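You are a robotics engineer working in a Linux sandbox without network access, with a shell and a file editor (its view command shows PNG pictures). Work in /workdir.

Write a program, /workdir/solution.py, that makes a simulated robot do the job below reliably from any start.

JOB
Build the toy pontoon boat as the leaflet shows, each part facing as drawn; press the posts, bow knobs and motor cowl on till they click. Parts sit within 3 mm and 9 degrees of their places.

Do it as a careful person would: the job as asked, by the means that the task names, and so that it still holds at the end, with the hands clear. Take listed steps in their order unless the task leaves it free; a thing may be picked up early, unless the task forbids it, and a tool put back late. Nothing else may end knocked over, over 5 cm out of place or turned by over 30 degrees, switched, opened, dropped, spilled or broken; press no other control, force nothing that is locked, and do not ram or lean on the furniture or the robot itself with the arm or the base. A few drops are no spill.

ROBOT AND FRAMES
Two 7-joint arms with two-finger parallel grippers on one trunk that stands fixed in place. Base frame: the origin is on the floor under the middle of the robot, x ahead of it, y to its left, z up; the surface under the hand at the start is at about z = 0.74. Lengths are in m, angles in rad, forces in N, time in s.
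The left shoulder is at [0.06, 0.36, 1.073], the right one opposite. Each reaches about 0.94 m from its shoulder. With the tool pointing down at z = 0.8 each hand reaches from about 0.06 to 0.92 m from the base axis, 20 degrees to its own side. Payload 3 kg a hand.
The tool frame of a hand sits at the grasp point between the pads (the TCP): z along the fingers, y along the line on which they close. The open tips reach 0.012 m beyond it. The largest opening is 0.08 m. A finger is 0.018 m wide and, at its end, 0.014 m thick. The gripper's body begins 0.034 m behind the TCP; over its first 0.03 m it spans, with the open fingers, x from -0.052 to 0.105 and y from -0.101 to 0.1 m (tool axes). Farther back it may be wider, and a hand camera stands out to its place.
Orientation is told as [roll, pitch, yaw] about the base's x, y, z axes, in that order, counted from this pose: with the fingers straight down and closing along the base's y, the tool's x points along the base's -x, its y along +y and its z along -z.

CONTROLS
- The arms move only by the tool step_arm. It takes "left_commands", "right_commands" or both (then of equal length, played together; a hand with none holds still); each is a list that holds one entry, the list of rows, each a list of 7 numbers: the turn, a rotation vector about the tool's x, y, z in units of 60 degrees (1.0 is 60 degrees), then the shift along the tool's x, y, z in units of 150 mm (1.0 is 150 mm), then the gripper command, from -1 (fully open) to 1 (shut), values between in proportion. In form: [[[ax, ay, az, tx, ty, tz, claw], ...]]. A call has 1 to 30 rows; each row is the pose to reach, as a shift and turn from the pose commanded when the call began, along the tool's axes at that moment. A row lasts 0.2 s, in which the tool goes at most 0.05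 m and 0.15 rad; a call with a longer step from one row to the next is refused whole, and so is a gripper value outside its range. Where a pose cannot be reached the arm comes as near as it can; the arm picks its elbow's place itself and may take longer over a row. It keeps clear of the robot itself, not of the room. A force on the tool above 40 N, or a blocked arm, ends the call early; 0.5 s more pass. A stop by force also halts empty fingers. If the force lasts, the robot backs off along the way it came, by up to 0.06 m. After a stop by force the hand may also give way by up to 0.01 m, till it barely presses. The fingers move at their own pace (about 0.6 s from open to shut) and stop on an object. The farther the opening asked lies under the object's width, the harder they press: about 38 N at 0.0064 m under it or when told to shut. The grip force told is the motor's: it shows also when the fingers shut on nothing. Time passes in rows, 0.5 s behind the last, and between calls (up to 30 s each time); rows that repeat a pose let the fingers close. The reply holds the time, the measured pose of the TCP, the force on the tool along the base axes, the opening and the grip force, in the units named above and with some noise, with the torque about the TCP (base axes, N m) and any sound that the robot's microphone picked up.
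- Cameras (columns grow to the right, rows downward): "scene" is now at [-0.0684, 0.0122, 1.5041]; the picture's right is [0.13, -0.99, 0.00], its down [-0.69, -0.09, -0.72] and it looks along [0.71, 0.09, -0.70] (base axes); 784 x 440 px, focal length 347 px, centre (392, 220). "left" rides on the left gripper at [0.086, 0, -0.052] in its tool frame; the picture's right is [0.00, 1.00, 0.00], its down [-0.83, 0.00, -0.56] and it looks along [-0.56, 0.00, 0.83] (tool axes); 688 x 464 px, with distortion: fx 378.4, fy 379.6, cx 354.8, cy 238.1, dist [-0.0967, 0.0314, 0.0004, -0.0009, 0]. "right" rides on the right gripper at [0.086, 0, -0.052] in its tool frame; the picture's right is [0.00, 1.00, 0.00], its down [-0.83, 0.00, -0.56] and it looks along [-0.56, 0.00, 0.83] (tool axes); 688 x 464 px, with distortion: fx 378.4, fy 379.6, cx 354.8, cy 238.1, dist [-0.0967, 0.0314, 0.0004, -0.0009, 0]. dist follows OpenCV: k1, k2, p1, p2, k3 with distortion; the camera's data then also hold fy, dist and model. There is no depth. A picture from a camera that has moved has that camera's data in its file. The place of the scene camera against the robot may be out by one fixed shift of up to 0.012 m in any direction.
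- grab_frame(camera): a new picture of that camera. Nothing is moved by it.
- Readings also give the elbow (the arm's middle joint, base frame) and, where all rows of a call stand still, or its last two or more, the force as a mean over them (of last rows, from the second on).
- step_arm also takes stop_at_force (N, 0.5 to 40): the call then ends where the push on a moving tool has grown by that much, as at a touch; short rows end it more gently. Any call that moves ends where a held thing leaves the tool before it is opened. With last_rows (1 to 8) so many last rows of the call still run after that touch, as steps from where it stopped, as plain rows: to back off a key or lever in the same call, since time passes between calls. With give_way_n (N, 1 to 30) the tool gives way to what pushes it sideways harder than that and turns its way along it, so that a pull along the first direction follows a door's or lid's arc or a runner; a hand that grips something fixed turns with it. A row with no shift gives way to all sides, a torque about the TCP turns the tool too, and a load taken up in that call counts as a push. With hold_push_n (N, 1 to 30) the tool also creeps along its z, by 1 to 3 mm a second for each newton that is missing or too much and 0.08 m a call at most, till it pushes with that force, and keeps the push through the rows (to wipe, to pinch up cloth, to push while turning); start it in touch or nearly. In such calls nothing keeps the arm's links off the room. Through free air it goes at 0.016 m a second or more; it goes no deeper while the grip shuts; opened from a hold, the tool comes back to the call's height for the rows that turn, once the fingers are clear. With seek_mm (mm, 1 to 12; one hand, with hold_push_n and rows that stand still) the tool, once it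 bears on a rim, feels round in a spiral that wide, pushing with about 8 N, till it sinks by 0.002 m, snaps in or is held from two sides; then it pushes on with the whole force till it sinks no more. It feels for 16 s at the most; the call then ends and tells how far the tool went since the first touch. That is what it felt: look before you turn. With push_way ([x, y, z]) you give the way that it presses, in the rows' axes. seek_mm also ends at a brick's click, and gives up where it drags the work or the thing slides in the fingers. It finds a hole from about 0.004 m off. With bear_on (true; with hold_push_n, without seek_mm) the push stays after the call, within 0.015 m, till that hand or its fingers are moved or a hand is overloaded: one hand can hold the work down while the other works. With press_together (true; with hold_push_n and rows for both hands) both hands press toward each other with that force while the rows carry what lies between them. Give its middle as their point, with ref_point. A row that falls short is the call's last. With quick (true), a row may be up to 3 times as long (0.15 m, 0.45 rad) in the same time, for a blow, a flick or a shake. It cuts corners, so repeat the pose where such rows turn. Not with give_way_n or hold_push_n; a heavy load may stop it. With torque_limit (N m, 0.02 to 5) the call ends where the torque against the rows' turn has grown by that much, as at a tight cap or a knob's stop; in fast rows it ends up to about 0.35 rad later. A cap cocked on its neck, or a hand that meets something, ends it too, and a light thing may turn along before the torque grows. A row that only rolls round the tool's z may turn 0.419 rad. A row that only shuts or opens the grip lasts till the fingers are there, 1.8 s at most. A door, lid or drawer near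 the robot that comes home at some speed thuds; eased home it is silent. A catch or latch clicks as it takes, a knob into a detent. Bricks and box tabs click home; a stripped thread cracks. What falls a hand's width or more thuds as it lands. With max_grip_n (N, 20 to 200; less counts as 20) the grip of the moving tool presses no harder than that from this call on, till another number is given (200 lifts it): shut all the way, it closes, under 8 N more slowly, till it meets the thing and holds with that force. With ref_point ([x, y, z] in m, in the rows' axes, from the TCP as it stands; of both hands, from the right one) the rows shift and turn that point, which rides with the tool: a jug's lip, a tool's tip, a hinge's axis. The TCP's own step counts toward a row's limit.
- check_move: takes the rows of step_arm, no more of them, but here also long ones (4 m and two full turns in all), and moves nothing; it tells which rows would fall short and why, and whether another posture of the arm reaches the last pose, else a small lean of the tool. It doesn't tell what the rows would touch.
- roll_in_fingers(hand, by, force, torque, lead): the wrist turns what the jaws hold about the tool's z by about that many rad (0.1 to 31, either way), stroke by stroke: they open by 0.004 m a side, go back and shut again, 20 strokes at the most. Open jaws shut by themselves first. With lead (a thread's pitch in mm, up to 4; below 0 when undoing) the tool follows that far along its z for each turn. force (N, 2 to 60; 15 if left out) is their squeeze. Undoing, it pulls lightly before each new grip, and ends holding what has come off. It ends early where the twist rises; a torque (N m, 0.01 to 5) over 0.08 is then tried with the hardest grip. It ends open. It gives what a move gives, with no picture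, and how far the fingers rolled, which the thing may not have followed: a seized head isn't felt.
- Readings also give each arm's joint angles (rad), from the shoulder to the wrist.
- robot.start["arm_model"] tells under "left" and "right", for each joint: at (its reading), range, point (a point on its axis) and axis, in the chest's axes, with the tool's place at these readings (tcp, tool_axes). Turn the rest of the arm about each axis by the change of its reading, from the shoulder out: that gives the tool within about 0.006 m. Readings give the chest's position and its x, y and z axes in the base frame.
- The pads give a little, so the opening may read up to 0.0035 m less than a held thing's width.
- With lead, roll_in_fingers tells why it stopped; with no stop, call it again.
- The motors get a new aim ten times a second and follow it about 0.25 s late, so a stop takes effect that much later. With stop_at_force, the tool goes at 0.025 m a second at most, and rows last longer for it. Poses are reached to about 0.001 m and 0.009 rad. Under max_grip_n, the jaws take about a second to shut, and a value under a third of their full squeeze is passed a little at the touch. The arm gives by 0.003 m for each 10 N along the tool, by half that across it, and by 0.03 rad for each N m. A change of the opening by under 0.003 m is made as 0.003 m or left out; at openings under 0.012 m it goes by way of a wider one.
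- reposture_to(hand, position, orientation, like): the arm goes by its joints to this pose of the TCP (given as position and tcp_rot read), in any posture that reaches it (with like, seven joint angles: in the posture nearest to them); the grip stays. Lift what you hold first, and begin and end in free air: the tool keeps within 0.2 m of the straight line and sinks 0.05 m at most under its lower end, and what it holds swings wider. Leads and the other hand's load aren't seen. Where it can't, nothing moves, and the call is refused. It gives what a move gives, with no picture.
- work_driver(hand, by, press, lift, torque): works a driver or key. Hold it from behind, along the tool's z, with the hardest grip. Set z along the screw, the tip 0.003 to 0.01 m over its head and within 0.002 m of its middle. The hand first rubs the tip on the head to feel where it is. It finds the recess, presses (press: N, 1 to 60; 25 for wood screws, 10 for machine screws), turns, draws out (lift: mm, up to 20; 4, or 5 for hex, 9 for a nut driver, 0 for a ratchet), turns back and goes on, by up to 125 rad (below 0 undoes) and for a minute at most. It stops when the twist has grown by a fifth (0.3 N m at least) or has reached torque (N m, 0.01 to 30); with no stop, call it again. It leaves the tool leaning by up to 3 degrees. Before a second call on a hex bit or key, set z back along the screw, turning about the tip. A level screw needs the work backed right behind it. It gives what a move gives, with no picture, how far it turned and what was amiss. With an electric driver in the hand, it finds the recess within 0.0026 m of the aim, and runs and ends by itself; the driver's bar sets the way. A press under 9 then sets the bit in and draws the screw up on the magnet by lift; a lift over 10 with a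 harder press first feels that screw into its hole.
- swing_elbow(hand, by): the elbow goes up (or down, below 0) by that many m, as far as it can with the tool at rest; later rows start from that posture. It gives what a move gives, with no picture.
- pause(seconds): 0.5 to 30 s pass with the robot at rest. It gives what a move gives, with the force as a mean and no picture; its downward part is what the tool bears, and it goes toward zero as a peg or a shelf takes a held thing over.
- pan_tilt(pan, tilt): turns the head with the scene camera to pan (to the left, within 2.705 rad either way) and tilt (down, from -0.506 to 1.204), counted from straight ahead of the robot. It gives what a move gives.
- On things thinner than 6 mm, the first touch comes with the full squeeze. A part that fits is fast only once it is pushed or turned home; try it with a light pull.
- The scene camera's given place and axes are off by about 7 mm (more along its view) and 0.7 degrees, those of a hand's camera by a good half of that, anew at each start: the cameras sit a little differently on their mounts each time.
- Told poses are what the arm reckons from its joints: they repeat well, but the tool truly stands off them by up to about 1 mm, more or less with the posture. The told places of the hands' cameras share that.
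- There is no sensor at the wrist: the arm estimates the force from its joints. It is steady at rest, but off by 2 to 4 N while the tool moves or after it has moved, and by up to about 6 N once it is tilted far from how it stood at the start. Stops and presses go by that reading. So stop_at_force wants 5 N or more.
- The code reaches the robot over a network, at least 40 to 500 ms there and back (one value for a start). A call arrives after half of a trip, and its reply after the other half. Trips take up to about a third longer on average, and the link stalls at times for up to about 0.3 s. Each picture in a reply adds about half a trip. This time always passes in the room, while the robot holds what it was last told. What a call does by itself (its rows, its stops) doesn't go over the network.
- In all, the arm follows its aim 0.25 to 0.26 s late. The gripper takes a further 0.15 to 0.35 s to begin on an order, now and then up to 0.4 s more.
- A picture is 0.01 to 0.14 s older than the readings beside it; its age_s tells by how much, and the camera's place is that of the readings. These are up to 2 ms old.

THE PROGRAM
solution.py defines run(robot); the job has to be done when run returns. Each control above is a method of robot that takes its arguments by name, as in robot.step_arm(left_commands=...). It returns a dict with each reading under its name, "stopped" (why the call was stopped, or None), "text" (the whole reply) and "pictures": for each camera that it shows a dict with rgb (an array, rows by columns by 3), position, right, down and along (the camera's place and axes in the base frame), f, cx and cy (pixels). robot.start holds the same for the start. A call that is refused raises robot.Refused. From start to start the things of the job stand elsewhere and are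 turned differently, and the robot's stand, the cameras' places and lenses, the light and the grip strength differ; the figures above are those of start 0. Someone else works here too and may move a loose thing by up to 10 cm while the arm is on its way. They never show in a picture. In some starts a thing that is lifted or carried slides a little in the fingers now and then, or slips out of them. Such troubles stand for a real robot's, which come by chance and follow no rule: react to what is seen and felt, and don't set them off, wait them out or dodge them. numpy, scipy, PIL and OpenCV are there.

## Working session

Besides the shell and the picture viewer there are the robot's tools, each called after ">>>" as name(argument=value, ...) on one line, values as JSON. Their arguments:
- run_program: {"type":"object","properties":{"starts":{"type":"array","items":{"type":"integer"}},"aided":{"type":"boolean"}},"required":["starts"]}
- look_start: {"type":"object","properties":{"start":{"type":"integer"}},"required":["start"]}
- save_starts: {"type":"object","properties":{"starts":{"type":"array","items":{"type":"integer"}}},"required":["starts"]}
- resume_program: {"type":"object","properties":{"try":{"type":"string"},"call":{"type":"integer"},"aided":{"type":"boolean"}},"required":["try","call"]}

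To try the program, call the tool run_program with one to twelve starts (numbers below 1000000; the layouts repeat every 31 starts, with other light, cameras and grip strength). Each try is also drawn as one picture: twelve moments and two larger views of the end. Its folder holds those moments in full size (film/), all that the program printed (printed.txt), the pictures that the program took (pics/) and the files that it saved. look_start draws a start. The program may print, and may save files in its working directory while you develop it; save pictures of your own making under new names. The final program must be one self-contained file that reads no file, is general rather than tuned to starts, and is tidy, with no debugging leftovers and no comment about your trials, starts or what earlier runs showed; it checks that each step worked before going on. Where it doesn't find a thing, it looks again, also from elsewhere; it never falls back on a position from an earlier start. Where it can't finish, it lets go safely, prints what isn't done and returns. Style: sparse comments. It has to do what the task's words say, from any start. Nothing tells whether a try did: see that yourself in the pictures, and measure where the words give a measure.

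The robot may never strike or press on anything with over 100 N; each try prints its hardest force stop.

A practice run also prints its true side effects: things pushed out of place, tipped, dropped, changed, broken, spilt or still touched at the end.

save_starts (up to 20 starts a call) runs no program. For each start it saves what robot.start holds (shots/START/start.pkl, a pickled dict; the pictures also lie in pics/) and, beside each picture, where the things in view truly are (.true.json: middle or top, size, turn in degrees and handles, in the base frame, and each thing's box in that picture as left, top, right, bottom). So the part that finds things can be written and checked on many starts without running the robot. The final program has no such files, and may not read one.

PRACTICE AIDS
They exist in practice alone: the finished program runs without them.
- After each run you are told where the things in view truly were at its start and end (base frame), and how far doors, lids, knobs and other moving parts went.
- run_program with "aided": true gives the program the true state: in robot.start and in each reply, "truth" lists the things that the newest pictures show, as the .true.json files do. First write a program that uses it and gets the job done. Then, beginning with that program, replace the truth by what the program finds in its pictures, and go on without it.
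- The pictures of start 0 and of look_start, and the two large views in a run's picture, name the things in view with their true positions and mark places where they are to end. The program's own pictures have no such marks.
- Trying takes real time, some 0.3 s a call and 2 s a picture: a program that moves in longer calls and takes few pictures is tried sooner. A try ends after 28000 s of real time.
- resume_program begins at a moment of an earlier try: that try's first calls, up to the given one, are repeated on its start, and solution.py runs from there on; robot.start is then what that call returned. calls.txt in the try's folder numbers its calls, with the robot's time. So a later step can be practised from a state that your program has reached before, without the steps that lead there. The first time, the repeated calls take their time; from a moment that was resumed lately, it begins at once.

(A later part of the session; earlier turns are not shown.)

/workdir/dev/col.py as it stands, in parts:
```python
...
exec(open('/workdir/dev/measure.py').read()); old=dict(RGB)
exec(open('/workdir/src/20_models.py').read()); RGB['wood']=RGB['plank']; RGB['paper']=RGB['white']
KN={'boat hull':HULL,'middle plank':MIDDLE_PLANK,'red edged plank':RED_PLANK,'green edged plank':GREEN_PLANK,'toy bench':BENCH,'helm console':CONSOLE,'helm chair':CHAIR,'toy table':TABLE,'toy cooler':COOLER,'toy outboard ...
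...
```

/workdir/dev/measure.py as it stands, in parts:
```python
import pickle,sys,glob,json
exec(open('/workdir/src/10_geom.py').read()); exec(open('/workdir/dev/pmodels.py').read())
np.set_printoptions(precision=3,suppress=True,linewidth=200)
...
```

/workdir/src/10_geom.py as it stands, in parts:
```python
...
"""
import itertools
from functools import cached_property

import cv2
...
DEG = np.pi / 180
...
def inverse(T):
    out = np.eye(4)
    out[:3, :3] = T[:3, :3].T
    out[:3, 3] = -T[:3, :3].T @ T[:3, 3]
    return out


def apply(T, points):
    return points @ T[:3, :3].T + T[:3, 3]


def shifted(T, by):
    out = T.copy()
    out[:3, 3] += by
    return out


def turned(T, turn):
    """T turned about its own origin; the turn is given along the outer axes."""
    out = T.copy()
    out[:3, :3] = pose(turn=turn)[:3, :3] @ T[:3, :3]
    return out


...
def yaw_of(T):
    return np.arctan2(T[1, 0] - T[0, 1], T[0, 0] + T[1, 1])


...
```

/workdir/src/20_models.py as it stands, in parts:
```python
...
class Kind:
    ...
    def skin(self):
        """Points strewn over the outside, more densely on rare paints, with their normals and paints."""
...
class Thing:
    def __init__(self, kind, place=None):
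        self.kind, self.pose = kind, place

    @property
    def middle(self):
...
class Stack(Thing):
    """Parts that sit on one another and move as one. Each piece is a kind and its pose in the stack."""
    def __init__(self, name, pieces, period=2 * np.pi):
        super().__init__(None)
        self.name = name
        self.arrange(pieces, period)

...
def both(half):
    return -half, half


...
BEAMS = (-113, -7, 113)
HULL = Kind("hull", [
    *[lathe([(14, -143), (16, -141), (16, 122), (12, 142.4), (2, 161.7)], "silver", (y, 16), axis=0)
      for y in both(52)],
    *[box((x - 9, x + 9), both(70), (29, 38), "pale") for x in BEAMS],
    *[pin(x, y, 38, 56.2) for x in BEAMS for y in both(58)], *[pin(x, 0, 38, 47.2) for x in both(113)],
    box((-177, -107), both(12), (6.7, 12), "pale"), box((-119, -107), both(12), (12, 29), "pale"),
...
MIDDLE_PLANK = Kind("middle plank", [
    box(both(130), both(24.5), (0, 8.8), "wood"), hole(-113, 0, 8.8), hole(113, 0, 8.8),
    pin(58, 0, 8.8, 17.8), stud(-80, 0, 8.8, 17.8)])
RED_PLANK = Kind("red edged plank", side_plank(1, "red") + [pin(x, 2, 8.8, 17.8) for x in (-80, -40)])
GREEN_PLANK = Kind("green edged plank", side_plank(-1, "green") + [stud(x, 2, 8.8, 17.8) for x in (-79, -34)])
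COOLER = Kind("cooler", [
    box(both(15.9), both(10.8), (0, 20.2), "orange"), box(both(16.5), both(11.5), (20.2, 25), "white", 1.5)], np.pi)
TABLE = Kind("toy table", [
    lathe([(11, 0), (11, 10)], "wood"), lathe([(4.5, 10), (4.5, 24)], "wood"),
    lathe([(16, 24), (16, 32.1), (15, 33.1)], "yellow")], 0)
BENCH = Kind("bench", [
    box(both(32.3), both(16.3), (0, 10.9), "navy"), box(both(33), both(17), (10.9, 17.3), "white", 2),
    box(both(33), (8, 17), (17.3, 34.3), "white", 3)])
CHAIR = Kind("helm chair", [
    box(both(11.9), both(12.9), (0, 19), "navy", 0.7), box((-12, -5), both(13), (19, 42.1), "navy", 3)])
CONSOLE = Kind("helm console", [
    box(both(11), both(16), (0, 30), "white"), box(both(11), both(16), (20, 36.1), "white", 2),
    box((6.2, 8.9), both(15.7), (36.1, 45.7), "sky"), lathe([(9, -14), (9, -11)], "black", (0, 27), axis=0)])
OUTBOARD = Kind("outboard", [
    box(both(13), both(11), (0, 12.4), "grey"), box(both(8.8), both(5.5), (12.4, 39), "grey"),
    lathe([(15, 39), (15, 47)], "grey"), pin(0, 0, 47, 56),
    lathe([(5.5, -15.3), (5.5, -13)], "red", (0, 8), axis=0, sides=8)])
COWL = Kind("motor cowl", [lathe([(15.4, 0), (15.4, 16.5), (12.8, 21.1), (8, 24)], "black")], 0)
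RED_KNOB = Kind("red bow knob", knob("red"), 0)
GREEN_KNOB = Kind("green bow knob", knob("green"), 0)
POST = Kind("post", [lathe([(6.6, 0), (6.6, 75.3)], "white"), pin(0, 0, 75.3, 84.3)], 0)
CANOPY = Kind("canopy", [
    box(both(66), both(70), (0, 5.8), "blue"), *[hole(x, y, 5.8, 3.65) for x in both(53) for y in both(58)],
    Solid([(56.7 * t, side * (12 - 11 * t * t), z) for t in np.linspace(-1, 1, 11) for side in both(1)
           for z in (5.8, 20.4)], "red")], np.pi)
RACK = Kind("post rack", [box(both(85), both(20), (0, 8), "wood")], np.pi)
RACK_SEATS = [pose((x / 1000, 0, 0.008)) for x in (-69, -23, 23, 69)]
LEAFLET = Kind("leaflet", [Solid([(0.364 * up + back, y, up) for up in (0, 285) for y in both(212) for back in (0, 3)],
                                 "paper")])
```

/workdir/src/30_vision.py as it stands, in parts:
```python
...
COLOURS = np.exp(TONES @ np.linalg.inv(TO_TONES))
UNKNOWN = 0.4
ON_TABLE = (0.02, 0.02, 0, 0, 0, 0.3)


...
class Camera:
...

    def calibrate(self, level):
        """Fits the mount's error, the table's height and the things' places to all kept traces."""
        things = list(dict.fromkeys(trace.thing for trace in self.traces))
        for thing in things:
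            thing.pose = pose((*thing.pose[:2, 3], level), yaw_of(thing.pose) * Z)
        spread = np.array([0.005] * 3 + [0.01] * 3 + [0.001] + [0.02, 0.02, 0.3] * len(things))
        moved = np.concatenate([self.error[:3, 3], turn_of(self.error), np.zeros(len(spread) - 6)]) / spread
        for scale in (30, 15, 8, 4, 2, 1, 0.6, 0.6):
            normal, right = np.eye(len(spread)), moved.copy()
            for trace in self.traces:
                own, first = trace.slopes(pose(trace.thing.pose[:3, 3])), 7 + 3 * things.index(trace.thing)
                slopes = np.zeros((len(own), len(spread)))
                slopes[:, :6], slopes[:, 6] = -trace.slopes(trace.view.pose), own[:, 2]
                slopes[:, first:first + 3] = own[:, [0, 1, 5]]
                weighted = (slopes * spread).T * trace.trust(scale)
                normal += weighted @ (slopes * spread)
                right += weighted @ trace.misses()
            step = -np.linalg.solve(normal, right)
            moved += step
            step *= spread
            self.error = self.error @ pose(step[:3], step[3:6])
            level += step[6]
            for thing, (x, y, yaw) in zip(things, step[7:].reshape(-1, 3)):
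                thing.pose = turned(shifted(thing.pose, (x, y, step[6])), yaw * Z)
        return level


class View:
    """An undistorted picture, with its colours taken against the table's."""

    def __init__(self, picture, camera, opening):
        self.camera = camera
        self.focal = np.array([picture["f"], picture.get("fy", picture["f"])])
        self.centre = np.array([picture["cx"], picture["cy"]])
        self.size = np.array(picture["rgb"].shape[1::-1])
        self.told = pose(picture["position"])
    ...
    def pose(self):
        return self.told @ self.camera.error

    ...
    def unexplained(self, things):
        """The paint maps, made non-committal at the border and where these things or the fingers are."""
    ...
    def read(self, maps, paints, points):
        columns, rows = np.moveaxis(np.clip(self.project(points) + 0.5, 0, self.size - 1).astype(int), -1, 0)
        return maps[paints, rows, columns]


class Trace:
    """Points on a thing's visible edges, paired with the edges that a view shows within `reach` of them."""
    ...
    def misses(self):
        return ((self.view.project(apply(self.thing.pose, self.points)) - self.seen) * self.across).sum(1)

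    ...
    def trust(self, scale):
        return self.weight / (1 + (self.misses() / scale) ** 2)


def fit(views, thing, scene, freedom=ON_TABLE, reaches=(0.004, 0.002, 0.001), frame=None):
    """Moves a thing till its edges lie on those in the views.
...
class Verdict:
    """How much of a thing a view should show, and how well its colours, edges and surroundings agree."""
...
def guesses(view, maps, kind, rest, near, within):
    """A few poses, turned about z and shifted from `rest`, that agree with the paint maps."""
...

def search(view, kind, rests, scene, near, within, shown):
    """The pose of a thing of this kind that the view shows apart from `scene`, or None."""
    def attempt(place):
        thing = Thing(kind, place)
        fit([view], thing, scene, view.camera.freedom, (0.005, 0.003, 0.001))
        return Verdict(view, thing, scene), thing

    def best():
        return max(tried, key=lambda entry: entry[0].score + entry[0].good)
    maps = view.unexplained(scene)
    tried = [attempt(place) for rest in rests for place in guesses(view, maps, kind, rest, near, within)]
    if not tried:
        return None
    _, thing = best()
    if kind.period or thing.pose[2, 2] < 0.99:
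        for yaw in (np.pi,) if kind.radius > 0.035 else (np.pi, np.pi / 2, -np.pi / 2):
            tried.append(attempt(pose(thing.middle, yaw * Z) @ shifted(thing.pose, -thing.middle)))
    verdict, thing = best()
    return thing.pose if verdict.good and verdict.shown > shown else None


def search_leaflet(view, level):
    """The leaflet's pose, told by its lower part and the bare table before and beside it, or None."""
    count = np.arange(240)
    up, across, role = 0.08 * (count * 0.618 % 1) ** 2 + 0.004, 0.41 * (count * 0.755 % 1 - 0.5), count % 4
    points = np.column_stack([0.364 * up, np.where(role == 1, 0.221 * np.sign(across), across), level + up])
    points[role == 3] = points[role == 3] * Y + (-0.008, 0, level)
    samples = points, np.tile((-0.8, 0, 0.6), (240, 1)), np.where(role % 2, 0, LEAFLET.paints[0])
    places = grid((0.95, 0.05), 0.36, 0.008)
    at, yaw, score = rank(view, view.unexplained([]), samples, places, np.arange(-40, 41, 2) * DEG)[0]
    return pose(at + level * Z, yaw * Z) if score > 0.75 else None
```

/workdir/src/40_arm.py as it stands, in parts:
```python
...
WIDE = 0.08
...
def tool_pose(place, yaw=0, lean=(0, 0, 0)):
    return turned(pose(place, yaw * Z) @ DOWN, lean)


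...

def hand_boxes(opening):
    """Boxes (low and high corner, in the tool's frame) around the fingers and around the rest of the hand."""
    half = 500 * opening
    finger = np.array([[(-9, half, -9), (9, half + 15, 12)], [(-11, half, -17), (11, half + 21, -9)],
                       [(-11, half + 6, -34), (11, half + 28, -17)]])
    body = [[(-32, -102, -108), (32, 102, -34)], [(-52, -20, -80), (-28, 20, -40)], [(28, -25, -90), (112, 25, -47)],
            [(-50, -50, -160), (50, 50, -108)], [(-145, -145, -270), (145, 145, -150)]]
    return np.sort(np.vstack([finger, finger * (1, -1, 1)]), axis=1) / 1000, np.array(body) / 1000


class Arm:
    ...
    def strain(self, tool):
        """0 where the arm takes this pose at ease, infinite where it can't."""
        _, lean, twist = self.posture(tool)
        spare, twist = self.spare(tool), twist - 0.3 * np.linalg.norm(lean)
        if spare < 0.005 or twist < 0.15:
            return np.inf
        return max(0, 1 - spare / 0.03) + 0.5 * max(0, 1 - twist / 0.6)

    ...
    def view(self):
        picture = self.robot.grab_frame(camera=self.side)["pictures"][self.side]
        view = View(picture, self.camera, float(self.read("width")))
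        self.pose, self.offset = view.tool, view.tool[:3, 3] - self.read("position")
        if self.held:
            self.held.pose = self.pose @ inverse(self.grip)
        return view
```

```bash
cd /workdir; python3 - <<'E'
v=open('src/30_vision.py').read()
a=v.index('    def calibrate(self, level):'); b=v.index('class View:')
v=v[:a]+'''    def calibrate(self, traces):
        """Fits the mount's error and the things' places to the traces from the last four views."""
        self.traces = [*self.traces[-3:], traces]
        traces = sum(self.traces, [])
        things = list(dict.fromkeys(trace.thing for trace in traces))
        for thing in things:
            thing.pose = pose((*thing.pose[:2, 3], LEVEL), yaw_of(thing.pose) * Z)
        spread = np.array([0.005] * 3 + [0.01] * 3 + [0.02, 0.02, 0.3] * len(things))
        moved = np.zeros(len(spread))
        for scale in (30, 15, 8, 4, 2, 1, 0.6, 0.6):
            normal, right = np.eye(len(spread)), moved.copy()
            for trace in traces:
                slopes, first = np.zeros((len(trace.weight), len(spread))), 6 + 3 * things.index(trace.thing)
                slopes[:, :6] = -trace.slopes(trace.view.pose)
                slopes[:, first:first + 3] = trace.slopes(pose(trace.thing.pose[:3, 3]))[:, [0, 1, 5]]
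                weighted = (slopes * spread).T * trace.trust(scale)
                normal += weighted @ (slopes * spread)
                right += weighted @ trace.misses()
            step = -np.linalg.solve(normal, right)
            moved += step
            step *= spread
            self.error = self.error @ pose(step[:3], step[3:6])
            for thing, (x, y, yaw) in zip(things, step[6:].reshape(-1, 3)):
                thing.pose = turned(shifted(thing.pose, (x, y, 0)), yaw * Z)


'''+v[b:]
v=v.replace("UNKNOWN = 0.4\n","UNKNOWN = 0.4\nLEVEL = 0.74\n")
v=v.replace("def search_leaflet(view, level):","def search_leaflet(view):").replace("level + up","LEVEL + up").replace("(-0.008, 0, level)","(-0.008, 0, LEVEL)").replace("at + level * Z","at + LEVEL * Z")
a=v.index('def search(view'); b=v.index('def search_leaflet')
v=v[:a]+'''def best_of(view, kind, places, scene, reaches=(0.005, 0.003, 0.001)):
    """Fits a kind from each of the places, and turned round from the best; gives the verdict and pose that win."""
    def attempt(place):
        thing = Thing(kind, place)
        fit([view], thing, scene, view.camera.freedom, reaches)
        return Verdict(view, thing, scene), thing.pose

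    def winner():
        return max(tried, key=lambda entry: entry[0].score + entry[0].good)
    tried = [attempt(place) for place in places]
    _, place = winner()
    middle = apply(place, kind.middle)
    for yaw in (np.pi, np.pi / 2, -np.pi / 2)[:1 if kind.radius > 0.035 else 3]:
        if abs(yaw) < kind.period or place[2, 2] < 0.99:
            tried.append(attempt(pose(middle, yaw * Z) @ shifted(place, -middle)))
    return winner()


def search(view, kind, rests, scene, near, within, shown):
    """The pose of a thing of this kind that the view shows apart from `scene`, or None."""
    maps = view.unexplained(scene)
    places = [place for rest in rests for place in guesses(view, maps, kind, rest, near, within)]
    if not places:
        return None
    verdict, place = best_of(view, kind, places, scene)
    return place if verdict.good and verdict.shown > shown else None


'''+v[b:]
open('src/30_vision.py','w').write(v)
s=open('src/20_models.py').read()
s=s.replace('''        self.kind, self.pose = kind, place

''','''        self.kind, self.base, self.pose = kind, kind, place

''').replace('''        super().__init__(None)
''','''        super().__init__(pieces[0][0])
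''')
open('src/20_models.py','w').write(s)
E
cat > src/50_world.py <<'E'


# ---------------------------------------------------------------- what stands where

CELL = 0.005
CELLS = np.stack(np.meshgrid(np.arange(0.4, 1.15, CELL), np.arange(-0.65, 1.0, CELL), LEVEL, indexing="ij"), -1)[:, :, 0]


def gap(boxes, frame, points, most=0.02):
    """The least distance from the points to boxes that ride on `frame`, up to `most`."""
    points = apply(inverse(frame), points)
    points = points[((points > boxes.min((0, 1)) - most) & (points < boxes.max((0, 1)) + most)).all(1)]
    for low, high in boxes:
        near = points[(points[:, 2] > low[2] - most) & (points[:, 2] < high[2] + most)]
        if len(near):
            most = min(most, np.sqrt((np.maximum(np.maximum(low - near, near - high), 0) ** 2).sum(1).min()))
    return most


def height(boxes, frame):
    """How far boxes that ride on `frame` are above the table."""
    return frame[2, 3] + (boxes * frame[2, :3]).min(1).sum(1).min() - LEVEL


def cloud(things, near=None):
    points = np.vstack([np.zeros((0, 3))] + [
        apply(thing.pose, np.vstack([thing.kind.skin[0], thing.kind.corners[::2]])) for thing in things])
    return points if near is None else points[np.linalg.norm(points[:, :2] - near[:2], axis=1) < 0.25]


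class World:
    def __init__(self):
        self.leaflet = Thing(LEAFLET)
        self.boat = Stack("hull", [(HULL, np.eye(4))])
        self.rack = Stack("post rack", [(RACK, np.eye(4))] + [(POST, seat) for seat in RACK_SEATS], np.pi)
        self.things = [self.leaflet, self.boat, self.rack] + [Thing(kind) for kind in (
            CANOPY, RED_PLANK, GREEN_PLANK, MIDDLE_PLANK, BENCH, BENCH, BENCH, TABLE, CHAIR, COOLER, CONSOLE,
            OUTBOARD, COWL, RED_KNOB, GREEN_KNOB)]
        self.bare = np.zeros(CELLS.shape[:2], bool)

    def known(self, *but):
        return [thing for thing in self.things if thing.pose is not None and thing not in but]

    def confirm(self, view, thing):
        """Refines a thing's pose, if the view shows it about where it was."""
        scene, before = self.known(thing), thing.pose
        fit([view], thing, scene, view.camera.freedom)
        verdict = Verdict(view, thing, scene)
        if not verdict.good:
            thing.pose = before
        return verdict.good

    def seek(self, view, thing, within, shown=0.5):
        """Searches a view for a thing, around where it was."""
        near = (0.78, 0.15) if thing.pose is None else thing.middle
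        place = search(view, thing.kind, [pose(LEVEL * Z)], self.known(thing), near, within, shown)
        if place is not None:
            thing.pose = place
        return place is not None

    def take_in(self, view):
        """Finds what a survey view shows, and learns the camera's mount from it."""
        if self.leaflet.pose is None:
            self.leaflet.pose = search_leaflet(view)
        seen = []
        for thing in self.things[1:]:
            if thing.pose is None:
                found = self.seek(view, thing, 0.65, 0.7)
            else:
                found = Verdict(view, thing, self.known(thing)).shown > 0.3 and (
                    self.confirm(view, thing) or self.seek(view, thing, 0.02))
            if found:
                seen.append(thing)
        traces = [Trace(view, thing, self.known(thing), 0.001) for thing in seen]
        for trace in traces:
            trace.weight = trace.trust(1)
        view.camera.calibrate(traces)
        self.bare |= view.read(view.unexplained([]), 0, CELLS) > 0.7

    def update(self, view, *but):
        """Follows the things around the hand that have been moved."""
        for thing in self.known(self.leaflet, *but):
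            if np.linalg.norm((thing.middle - view.tool[:3, 3])[:2]) < 0.16 + thing.kind.radius:
                verdict = Verdict(view, thing, self.known(thing))
                if not verdict.good and not (verdict.enough and self.confirm(view, thing)):
                    self.seek(view, thing, 0.12)

    def spots(self, kind, yaws, *but):
        """Places (x, y, yaw) on the table for a thing of this kind, and the room that is left around it there."""
        count, labels, stats, _ = cv2.connectedComponentsWithStats(
            cv2.morphologyEx(self.bare.astype(np.uint8), cv2.MORPH_OPEN, np.ones((3, 3))))
        top = np.argwhere(labels == 1 + stats[1:, cv2.CC_STAT_AREA].argmax())
        table = cv2.fillConvexPoly(np.zeros(self.bare.shape, np.uint8), cv2.convexHull(top[:, ::-1].astype(np.int32)), 1)
        free = np.ones_like(table)
        points = cloud(self.known(*but))
        cells = np.clip(((points[points[:, 2] < LEVEL + 0.15] - CELLS[0, 0]) / CELL).round().astype(int)[:, :2],
                        0, np.array(free.shape) - 1)
        free[tuple(cells.T)] = 0
        room = np.minimum(cv2.distanceTransform(cv2.erode(free, np.ones((2, 2))), cv2.DIST_L2, 5),
                          4 * cv2.distanceTransform(table, cv2.DIST_L2, 5)) * CELL
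        found = []
        for yaw in yaws:
            outline = (apply(pose(turn=yaw * Z), kind.corners)[:, 1::-1] / CELL).round().astype(np.int32)
            half = np.abs(outline).max()
            foot = cv2.fillConvexPoly(np.zeros((2 * half + 1,) * 2, np.uint8), cv2.convexHull(outline + half), 1)
            left = cv2.erode(room, foot, borderValue=0)
            found.append(np.column_stack([CELLS[left > 0][:, :2], np.full((left > 0).sum(), yaw), left[left > 0]]))
        return np.vstack(found)
E
cat > src/55_plan.py <<'E'


# ---------------------------------------------------------------- the leaflet's steps, and how the parts are held

Step = namedtuple("Step", "kind seat carrier clicks")
Grip = namedtuple("Grip", "pose width cost")
Plan = namedtuple("Plan", "cost arm grip opening goal")


def step(kind, x, y, z, carrier, yaw=0, clicks=False):
    """A part's seat on the boat: x runs to the bow, y to port."""
    return Step(kind, pose(np.array([x, y, z]) / 1000, yaw * DEG * Z), carrier, clicks)


DECK = 46.8
STEPS = [
    step(MIDDLE_PLANK, 0, 0, 38, HULL), step(RED_PLANK, 0, 50, 38, HULL), step(GREEN_PLANK, 0, -50, 38, HULL),
    step(COOLER, -80, 0, DECK, MIDDLE_PLANK), step(TABLE, 58, 0, DECK, MIDDLE_PLANK),
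    step(BENCH, -60, 52, DECK, RED_PLANK), step(BENCH, 58, 52, DECK, RED_PLANK),
    step(BENCH, 58, -52, DECK, GREEN_PLANK, yaw=180),
    step(CHAIR, -79, -48, DECK, GREEN_PLANK), step(CONSOLE, -34, -48, DECK, GREEN_PLANK),
    step(OUTBOARD, -163, 0, 12, HULL),
    step(GREEN_KNOB, 113, -58, DECK, HULL, clicks=True), step(RED_KNOB, 113, 58, DECK, HULL, clicks=True),
    step(COWL, -163, 0, 59, OUTBOARD, clicks=True),
    *[step(POST, x, y, DECK, HULL, clicks=True) for x in BEAMS[:2] for y in both(58)],
    step(CANOPY, -60, 0, DECK + 75.3, POST)]

# Per kind: place of the TCP, yaw of the tool (None for any), width and cost, in mm and degrees.
BY_EDGES = [((x, 0, 15), 0, 49, abs(x) / 40) for x in (0, -15, 15, -30, 30, -50, 50)]
HOLDS = {
    HULL: [((-7, y, 38), 90, 18, abs(y) / 20) for y in (0, -12, 12)],
    MIDDLE_PLANK: BY_EDGES, RED_PLANK: BY_EDGES, GREEN_PLANK: BY_EDGES,
    COOLER: [((0, 0, 16), 0, 23, 0), ((0, 0, 16), 90, 33, 0.1)],
    TABLE: [((0, 0, 28), None, 32, 0)],
    BENCH: [((0, 12.5, 31), 0, 9, 0), ((0, 3, 15), 90, 66, 0.8), ((0, 0, 16), 0, 34, 0.5)],
    CHAIR: [((-3, 0, 17), 0, 26, 0), ((-8.5, 0, 35), 90, 7, 0.6)],
    CONSOLE: [((0, 0, 25), 0, 32, 0), ((-1.5, 0, 27), 90, 25, 1)],
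    OUTBOARD: [((0, 0, 43), None, 30, 0)],
    COWL: [((0, 0, 14.5), None, 30.8, 0)],
    RED_KNOB: [((0, 0, 14), None, 14.8, 0)], GREEN_KNOB: [((0, 0, 14), None, 14.8, 0)],
    POST: [((0, 0, 65), None, 13.2, 0)],
    CANOPY: [((0, 0, 20), 0, 24, 0)]}


def grips(thing, most_lean):
    """The ways to hold an upright thing, as poses of the tool in its frame."""
    found = []
    for place, yaw, width, cost in HOLDS[thing.base]:
        for turn in np.arange(0, 360, 15) if yaw is None else (yaw, yaw + 180):
            for lean in np.arange(-most_lean, most_lean + 1, 10) * DEG:
                dip = 12 * np.cos(lean) + 9 * abs(np.sin(lean)) - 12
                tool = tool_pose((place + dip * Z) / 1000, turn * DEG) @ pose(turn=lean * Y)
                found.append(Grip(tool, width / 1000, cost + 2 * abs(lean)))
    return sorted(found, key=lambda grip: grip.cost)


def access(arm, thing, place, grip, points):
    """The cost of having the hand about a thing that stands at `place`, and the opening to use there."""
    tool = place @ grip.pose
    cost = max(arm.strain(tool), arm.strain(shifted(tool, 0.09 * Z)))
    if cost == np.inf:
        return cost, None
    fingers, body = hand_boxes(grip.width, tip=8)
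    ups = [shifted(tool, up * Z) for up in (0, 0.02, 0.045, 0.08)]
    room = min(height(body, tool), gap(body, grip.pose, thing.kind.corners), *(gap(body, up, points) for up in ups))
    if room < 0.004:
        return np.inf, None
    opening = min(WIDE, grip.width + np.clip(min(gap(fingers, up, points) for up in ups), 0.004, 0.016))
    slack = min((opening - grip.width) / 2, *(gap(hand_boxes(opening, tip=8)[0], up, points) for up in ups))
    if slack < 0.0015:
        return np.inf, None
    return cost + max(0, 1 - room / 0.015) + 3 * max(0, 1 - slack / 0.006) ** 2, opening


def plan_move(world, arms, thing, goals, most_lean=40):
    """The cheapest way to take a thing to one of the goals, which come with costs of their own; or None."""
    best, around, others = Plan(np.inf, *[None] * 4), {}, world.known(thing)
    points = cloud(others, thing.middle)
    for arm, grip in itertools.product(arms, grips(thing, most_lean)):
        if grip.cost >= best.cost:
            continue
        cost, opening = access(arm, thing, thing.pose, grip, points)
        for index, (goal, extra) in enumerate(goals):
            total = grip.cost + cost + extra
            if total < best.cost and total + arm.strain(goal @ grip.pose) < best.cost:
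                if index not in around:
                    around[index] = cloud(others, goal[:3, 3])
                total += access(arm, thing, goal, grip, around[index])[0]
                if total < best.cost - 0.05:
                    best = Plan(total, arm, grip, opening, goal)
    return best if best.arm else None
E
python3 - <<'E'
s=open('/workdir/src/40_arm.py').read()
s=s.replace("def hand_boxes(opening):","def hand_boxes(opening, tip=12):").replace("(9, half + 15, 12)]","(9, half + 15, tip)]")
open('/workdir/src/40_arm.py','w').write(s)
g=open('/workdir/src/10_geom.py').read()
g=g.replace("import itertools\n","import itertools\nfrom collections import namedtuple\n")
open('/workdir/src/10_geom.py','w').write(g)
E
cat >> dev/lib.py <<'E'
class FakeRobot:
    def __init__(s,n=0): s.start=pickle.load(open(f'/workdir/shots/{n}/start.pkl','rb'))
def loadworld(s):
    d=pickle.load(open(f'/workdir/tmp/world{s}.pkl','rb')); w=World(); w.bare=d['bare']
    for t,p in zip(w.things,d['poses']): t.pose=pose((*p[:2,3],LEVEL),yaw_of(p)*Z)
    return w
def topview(w,extra=(),sc=600):
    im=np.full((int(.75*sc),int(1.65*sc),3),40,np.uint8); px=lambda P:np.column_stack([(1.0-P[:,1])*sc,(1.15-P[:,0])*sc]).astype(np.int32)
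    im[cv2.resize(w.bare.astype(np.uint8)[::-1,::-1],im.shape[1::-1],interpolation=cv2.INTER_NEAREST)>0]=(70,90,70)
    for t in w.known():
        for s_,p in zip(t.kind.solids,t.kind.paints): cv2.fillConvexPoly(im,cv2.convexHull(px(apply(t.pose,s_.corners))),np.clip(COLOURS[p]*[112,135,112],0,255)[::-1].tolist())
    for k,T in extra: cv2.polylines(im,[cv2.convexHull(px(apply(T,k.corners)))],True,(255,0,255),1)
    for y in(.36,-.36): cv2.circle(im,tuple(px(np.array([[.06,y,0]]))[0].tolist()),int(.8*sc),(0,255,255),1)
    return im
E
cat > dev/t_yard.py <<'E'
exec(open('/workdir/dev/lib.py').read())
ims=[]; rb=FakeRobot(); L,R=Arm(rb,'left'),Arm(rb,'right')
FULL=Stack('b',[(HULL,np.eye(4))]+[(s.kind,s.seat) for s in STEPS]).kind
seats=np.array([s.seat[:3,3] for s in STEPS])
for s in map(int,sys.argv[1:]):
    w=loadworld(s); can=w.things[3]; t0=time.time()
    ex=[]
    for but in ((w.boat,),(w.boat,can)):
        sp=w.spots(FULL,np.arange(0,360,10)*DEG,*but)
        P=sp[:,None,:2]+np.einsum('nij,kj->nki',Rotation.from_rotvec(sp[:,2:3]*Z).as_matrix()[:,:2],seats)
        spare=0.803-np.linalg.norm(P-L.shoulder[:2],axis=2).max(1)
        merit=np.minimum(sp[:,3]/.04,spare/.025); b=np.argsort(-merit)[:3]
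        print(s,len(but),[(sp[i,:2].round(3).tolist(),round(sp[i,2]/DEG),round(sp[i,3]*1e3),round(spare[i]*1e3)) for i in b],round(time.time()-t0,1))
    ex.append((FULL,pose((*sp[b[0],:2],LEVEL),sp[b[0],2]*Z)))
    ims.append(topview(w,ex,450))
cv2.imwrite('tmp/m.png',np.vstack([np.hstack(ims[i:i+2]) for i in range(0,len(ims),2)]))
E
python3 dev/t_yard.py 0 3 6 9
```

```text
0 1 [([0.805, 0.195], 80, 5, -30), ([0.8, 0.18], 80, 5, -31), ([0.8, 0.18], 260, 5, -31)] 0.4
0 2 [([0.72, 0.26], 350, 30, 19), ([0.715, 0.26], 350, 30, 24), ([0.705, 0.265], 0, 30, 30)] 0.7
3 1 [([0.765, 0.195], 80, 14, 7), ([0.76, 0.19], 260, 10, 10), ([0.76, 0.185], 260, 10, 8)] 0.3
3 2 [([0.715, 0.275], 0, 30, 22), ([0.7, 0.275], 0, 30, 37), ([0.695, 0.275], 0, 30, 41)] 0.7
6 1 [([0.755, 0.155], 250, 10, 6), ([0.755, 0.155], 70, 10, 6), ([0.755, 0.15], 250, 10, 5)] 0.4
6 2 [([0.7, 0.265], 0, 35, 35), ([0.7, 0.25], 350, 35, 38), ([0.715, 0.25], 350, 35, 23)] 0.8
9 1 [([0.76, 0.195], 80, 18, 12), ([0.76, 0.19], 80, 20, 10), ([0.76, 0.19], 260, 20, 10)] 0.4
9 2 [([0.7, 0.28], 0, 30, 37), ([0.7, 0.275], 0, 30, 37), ([0.715, 0.28], 0, 30, 23)] 0.7
```

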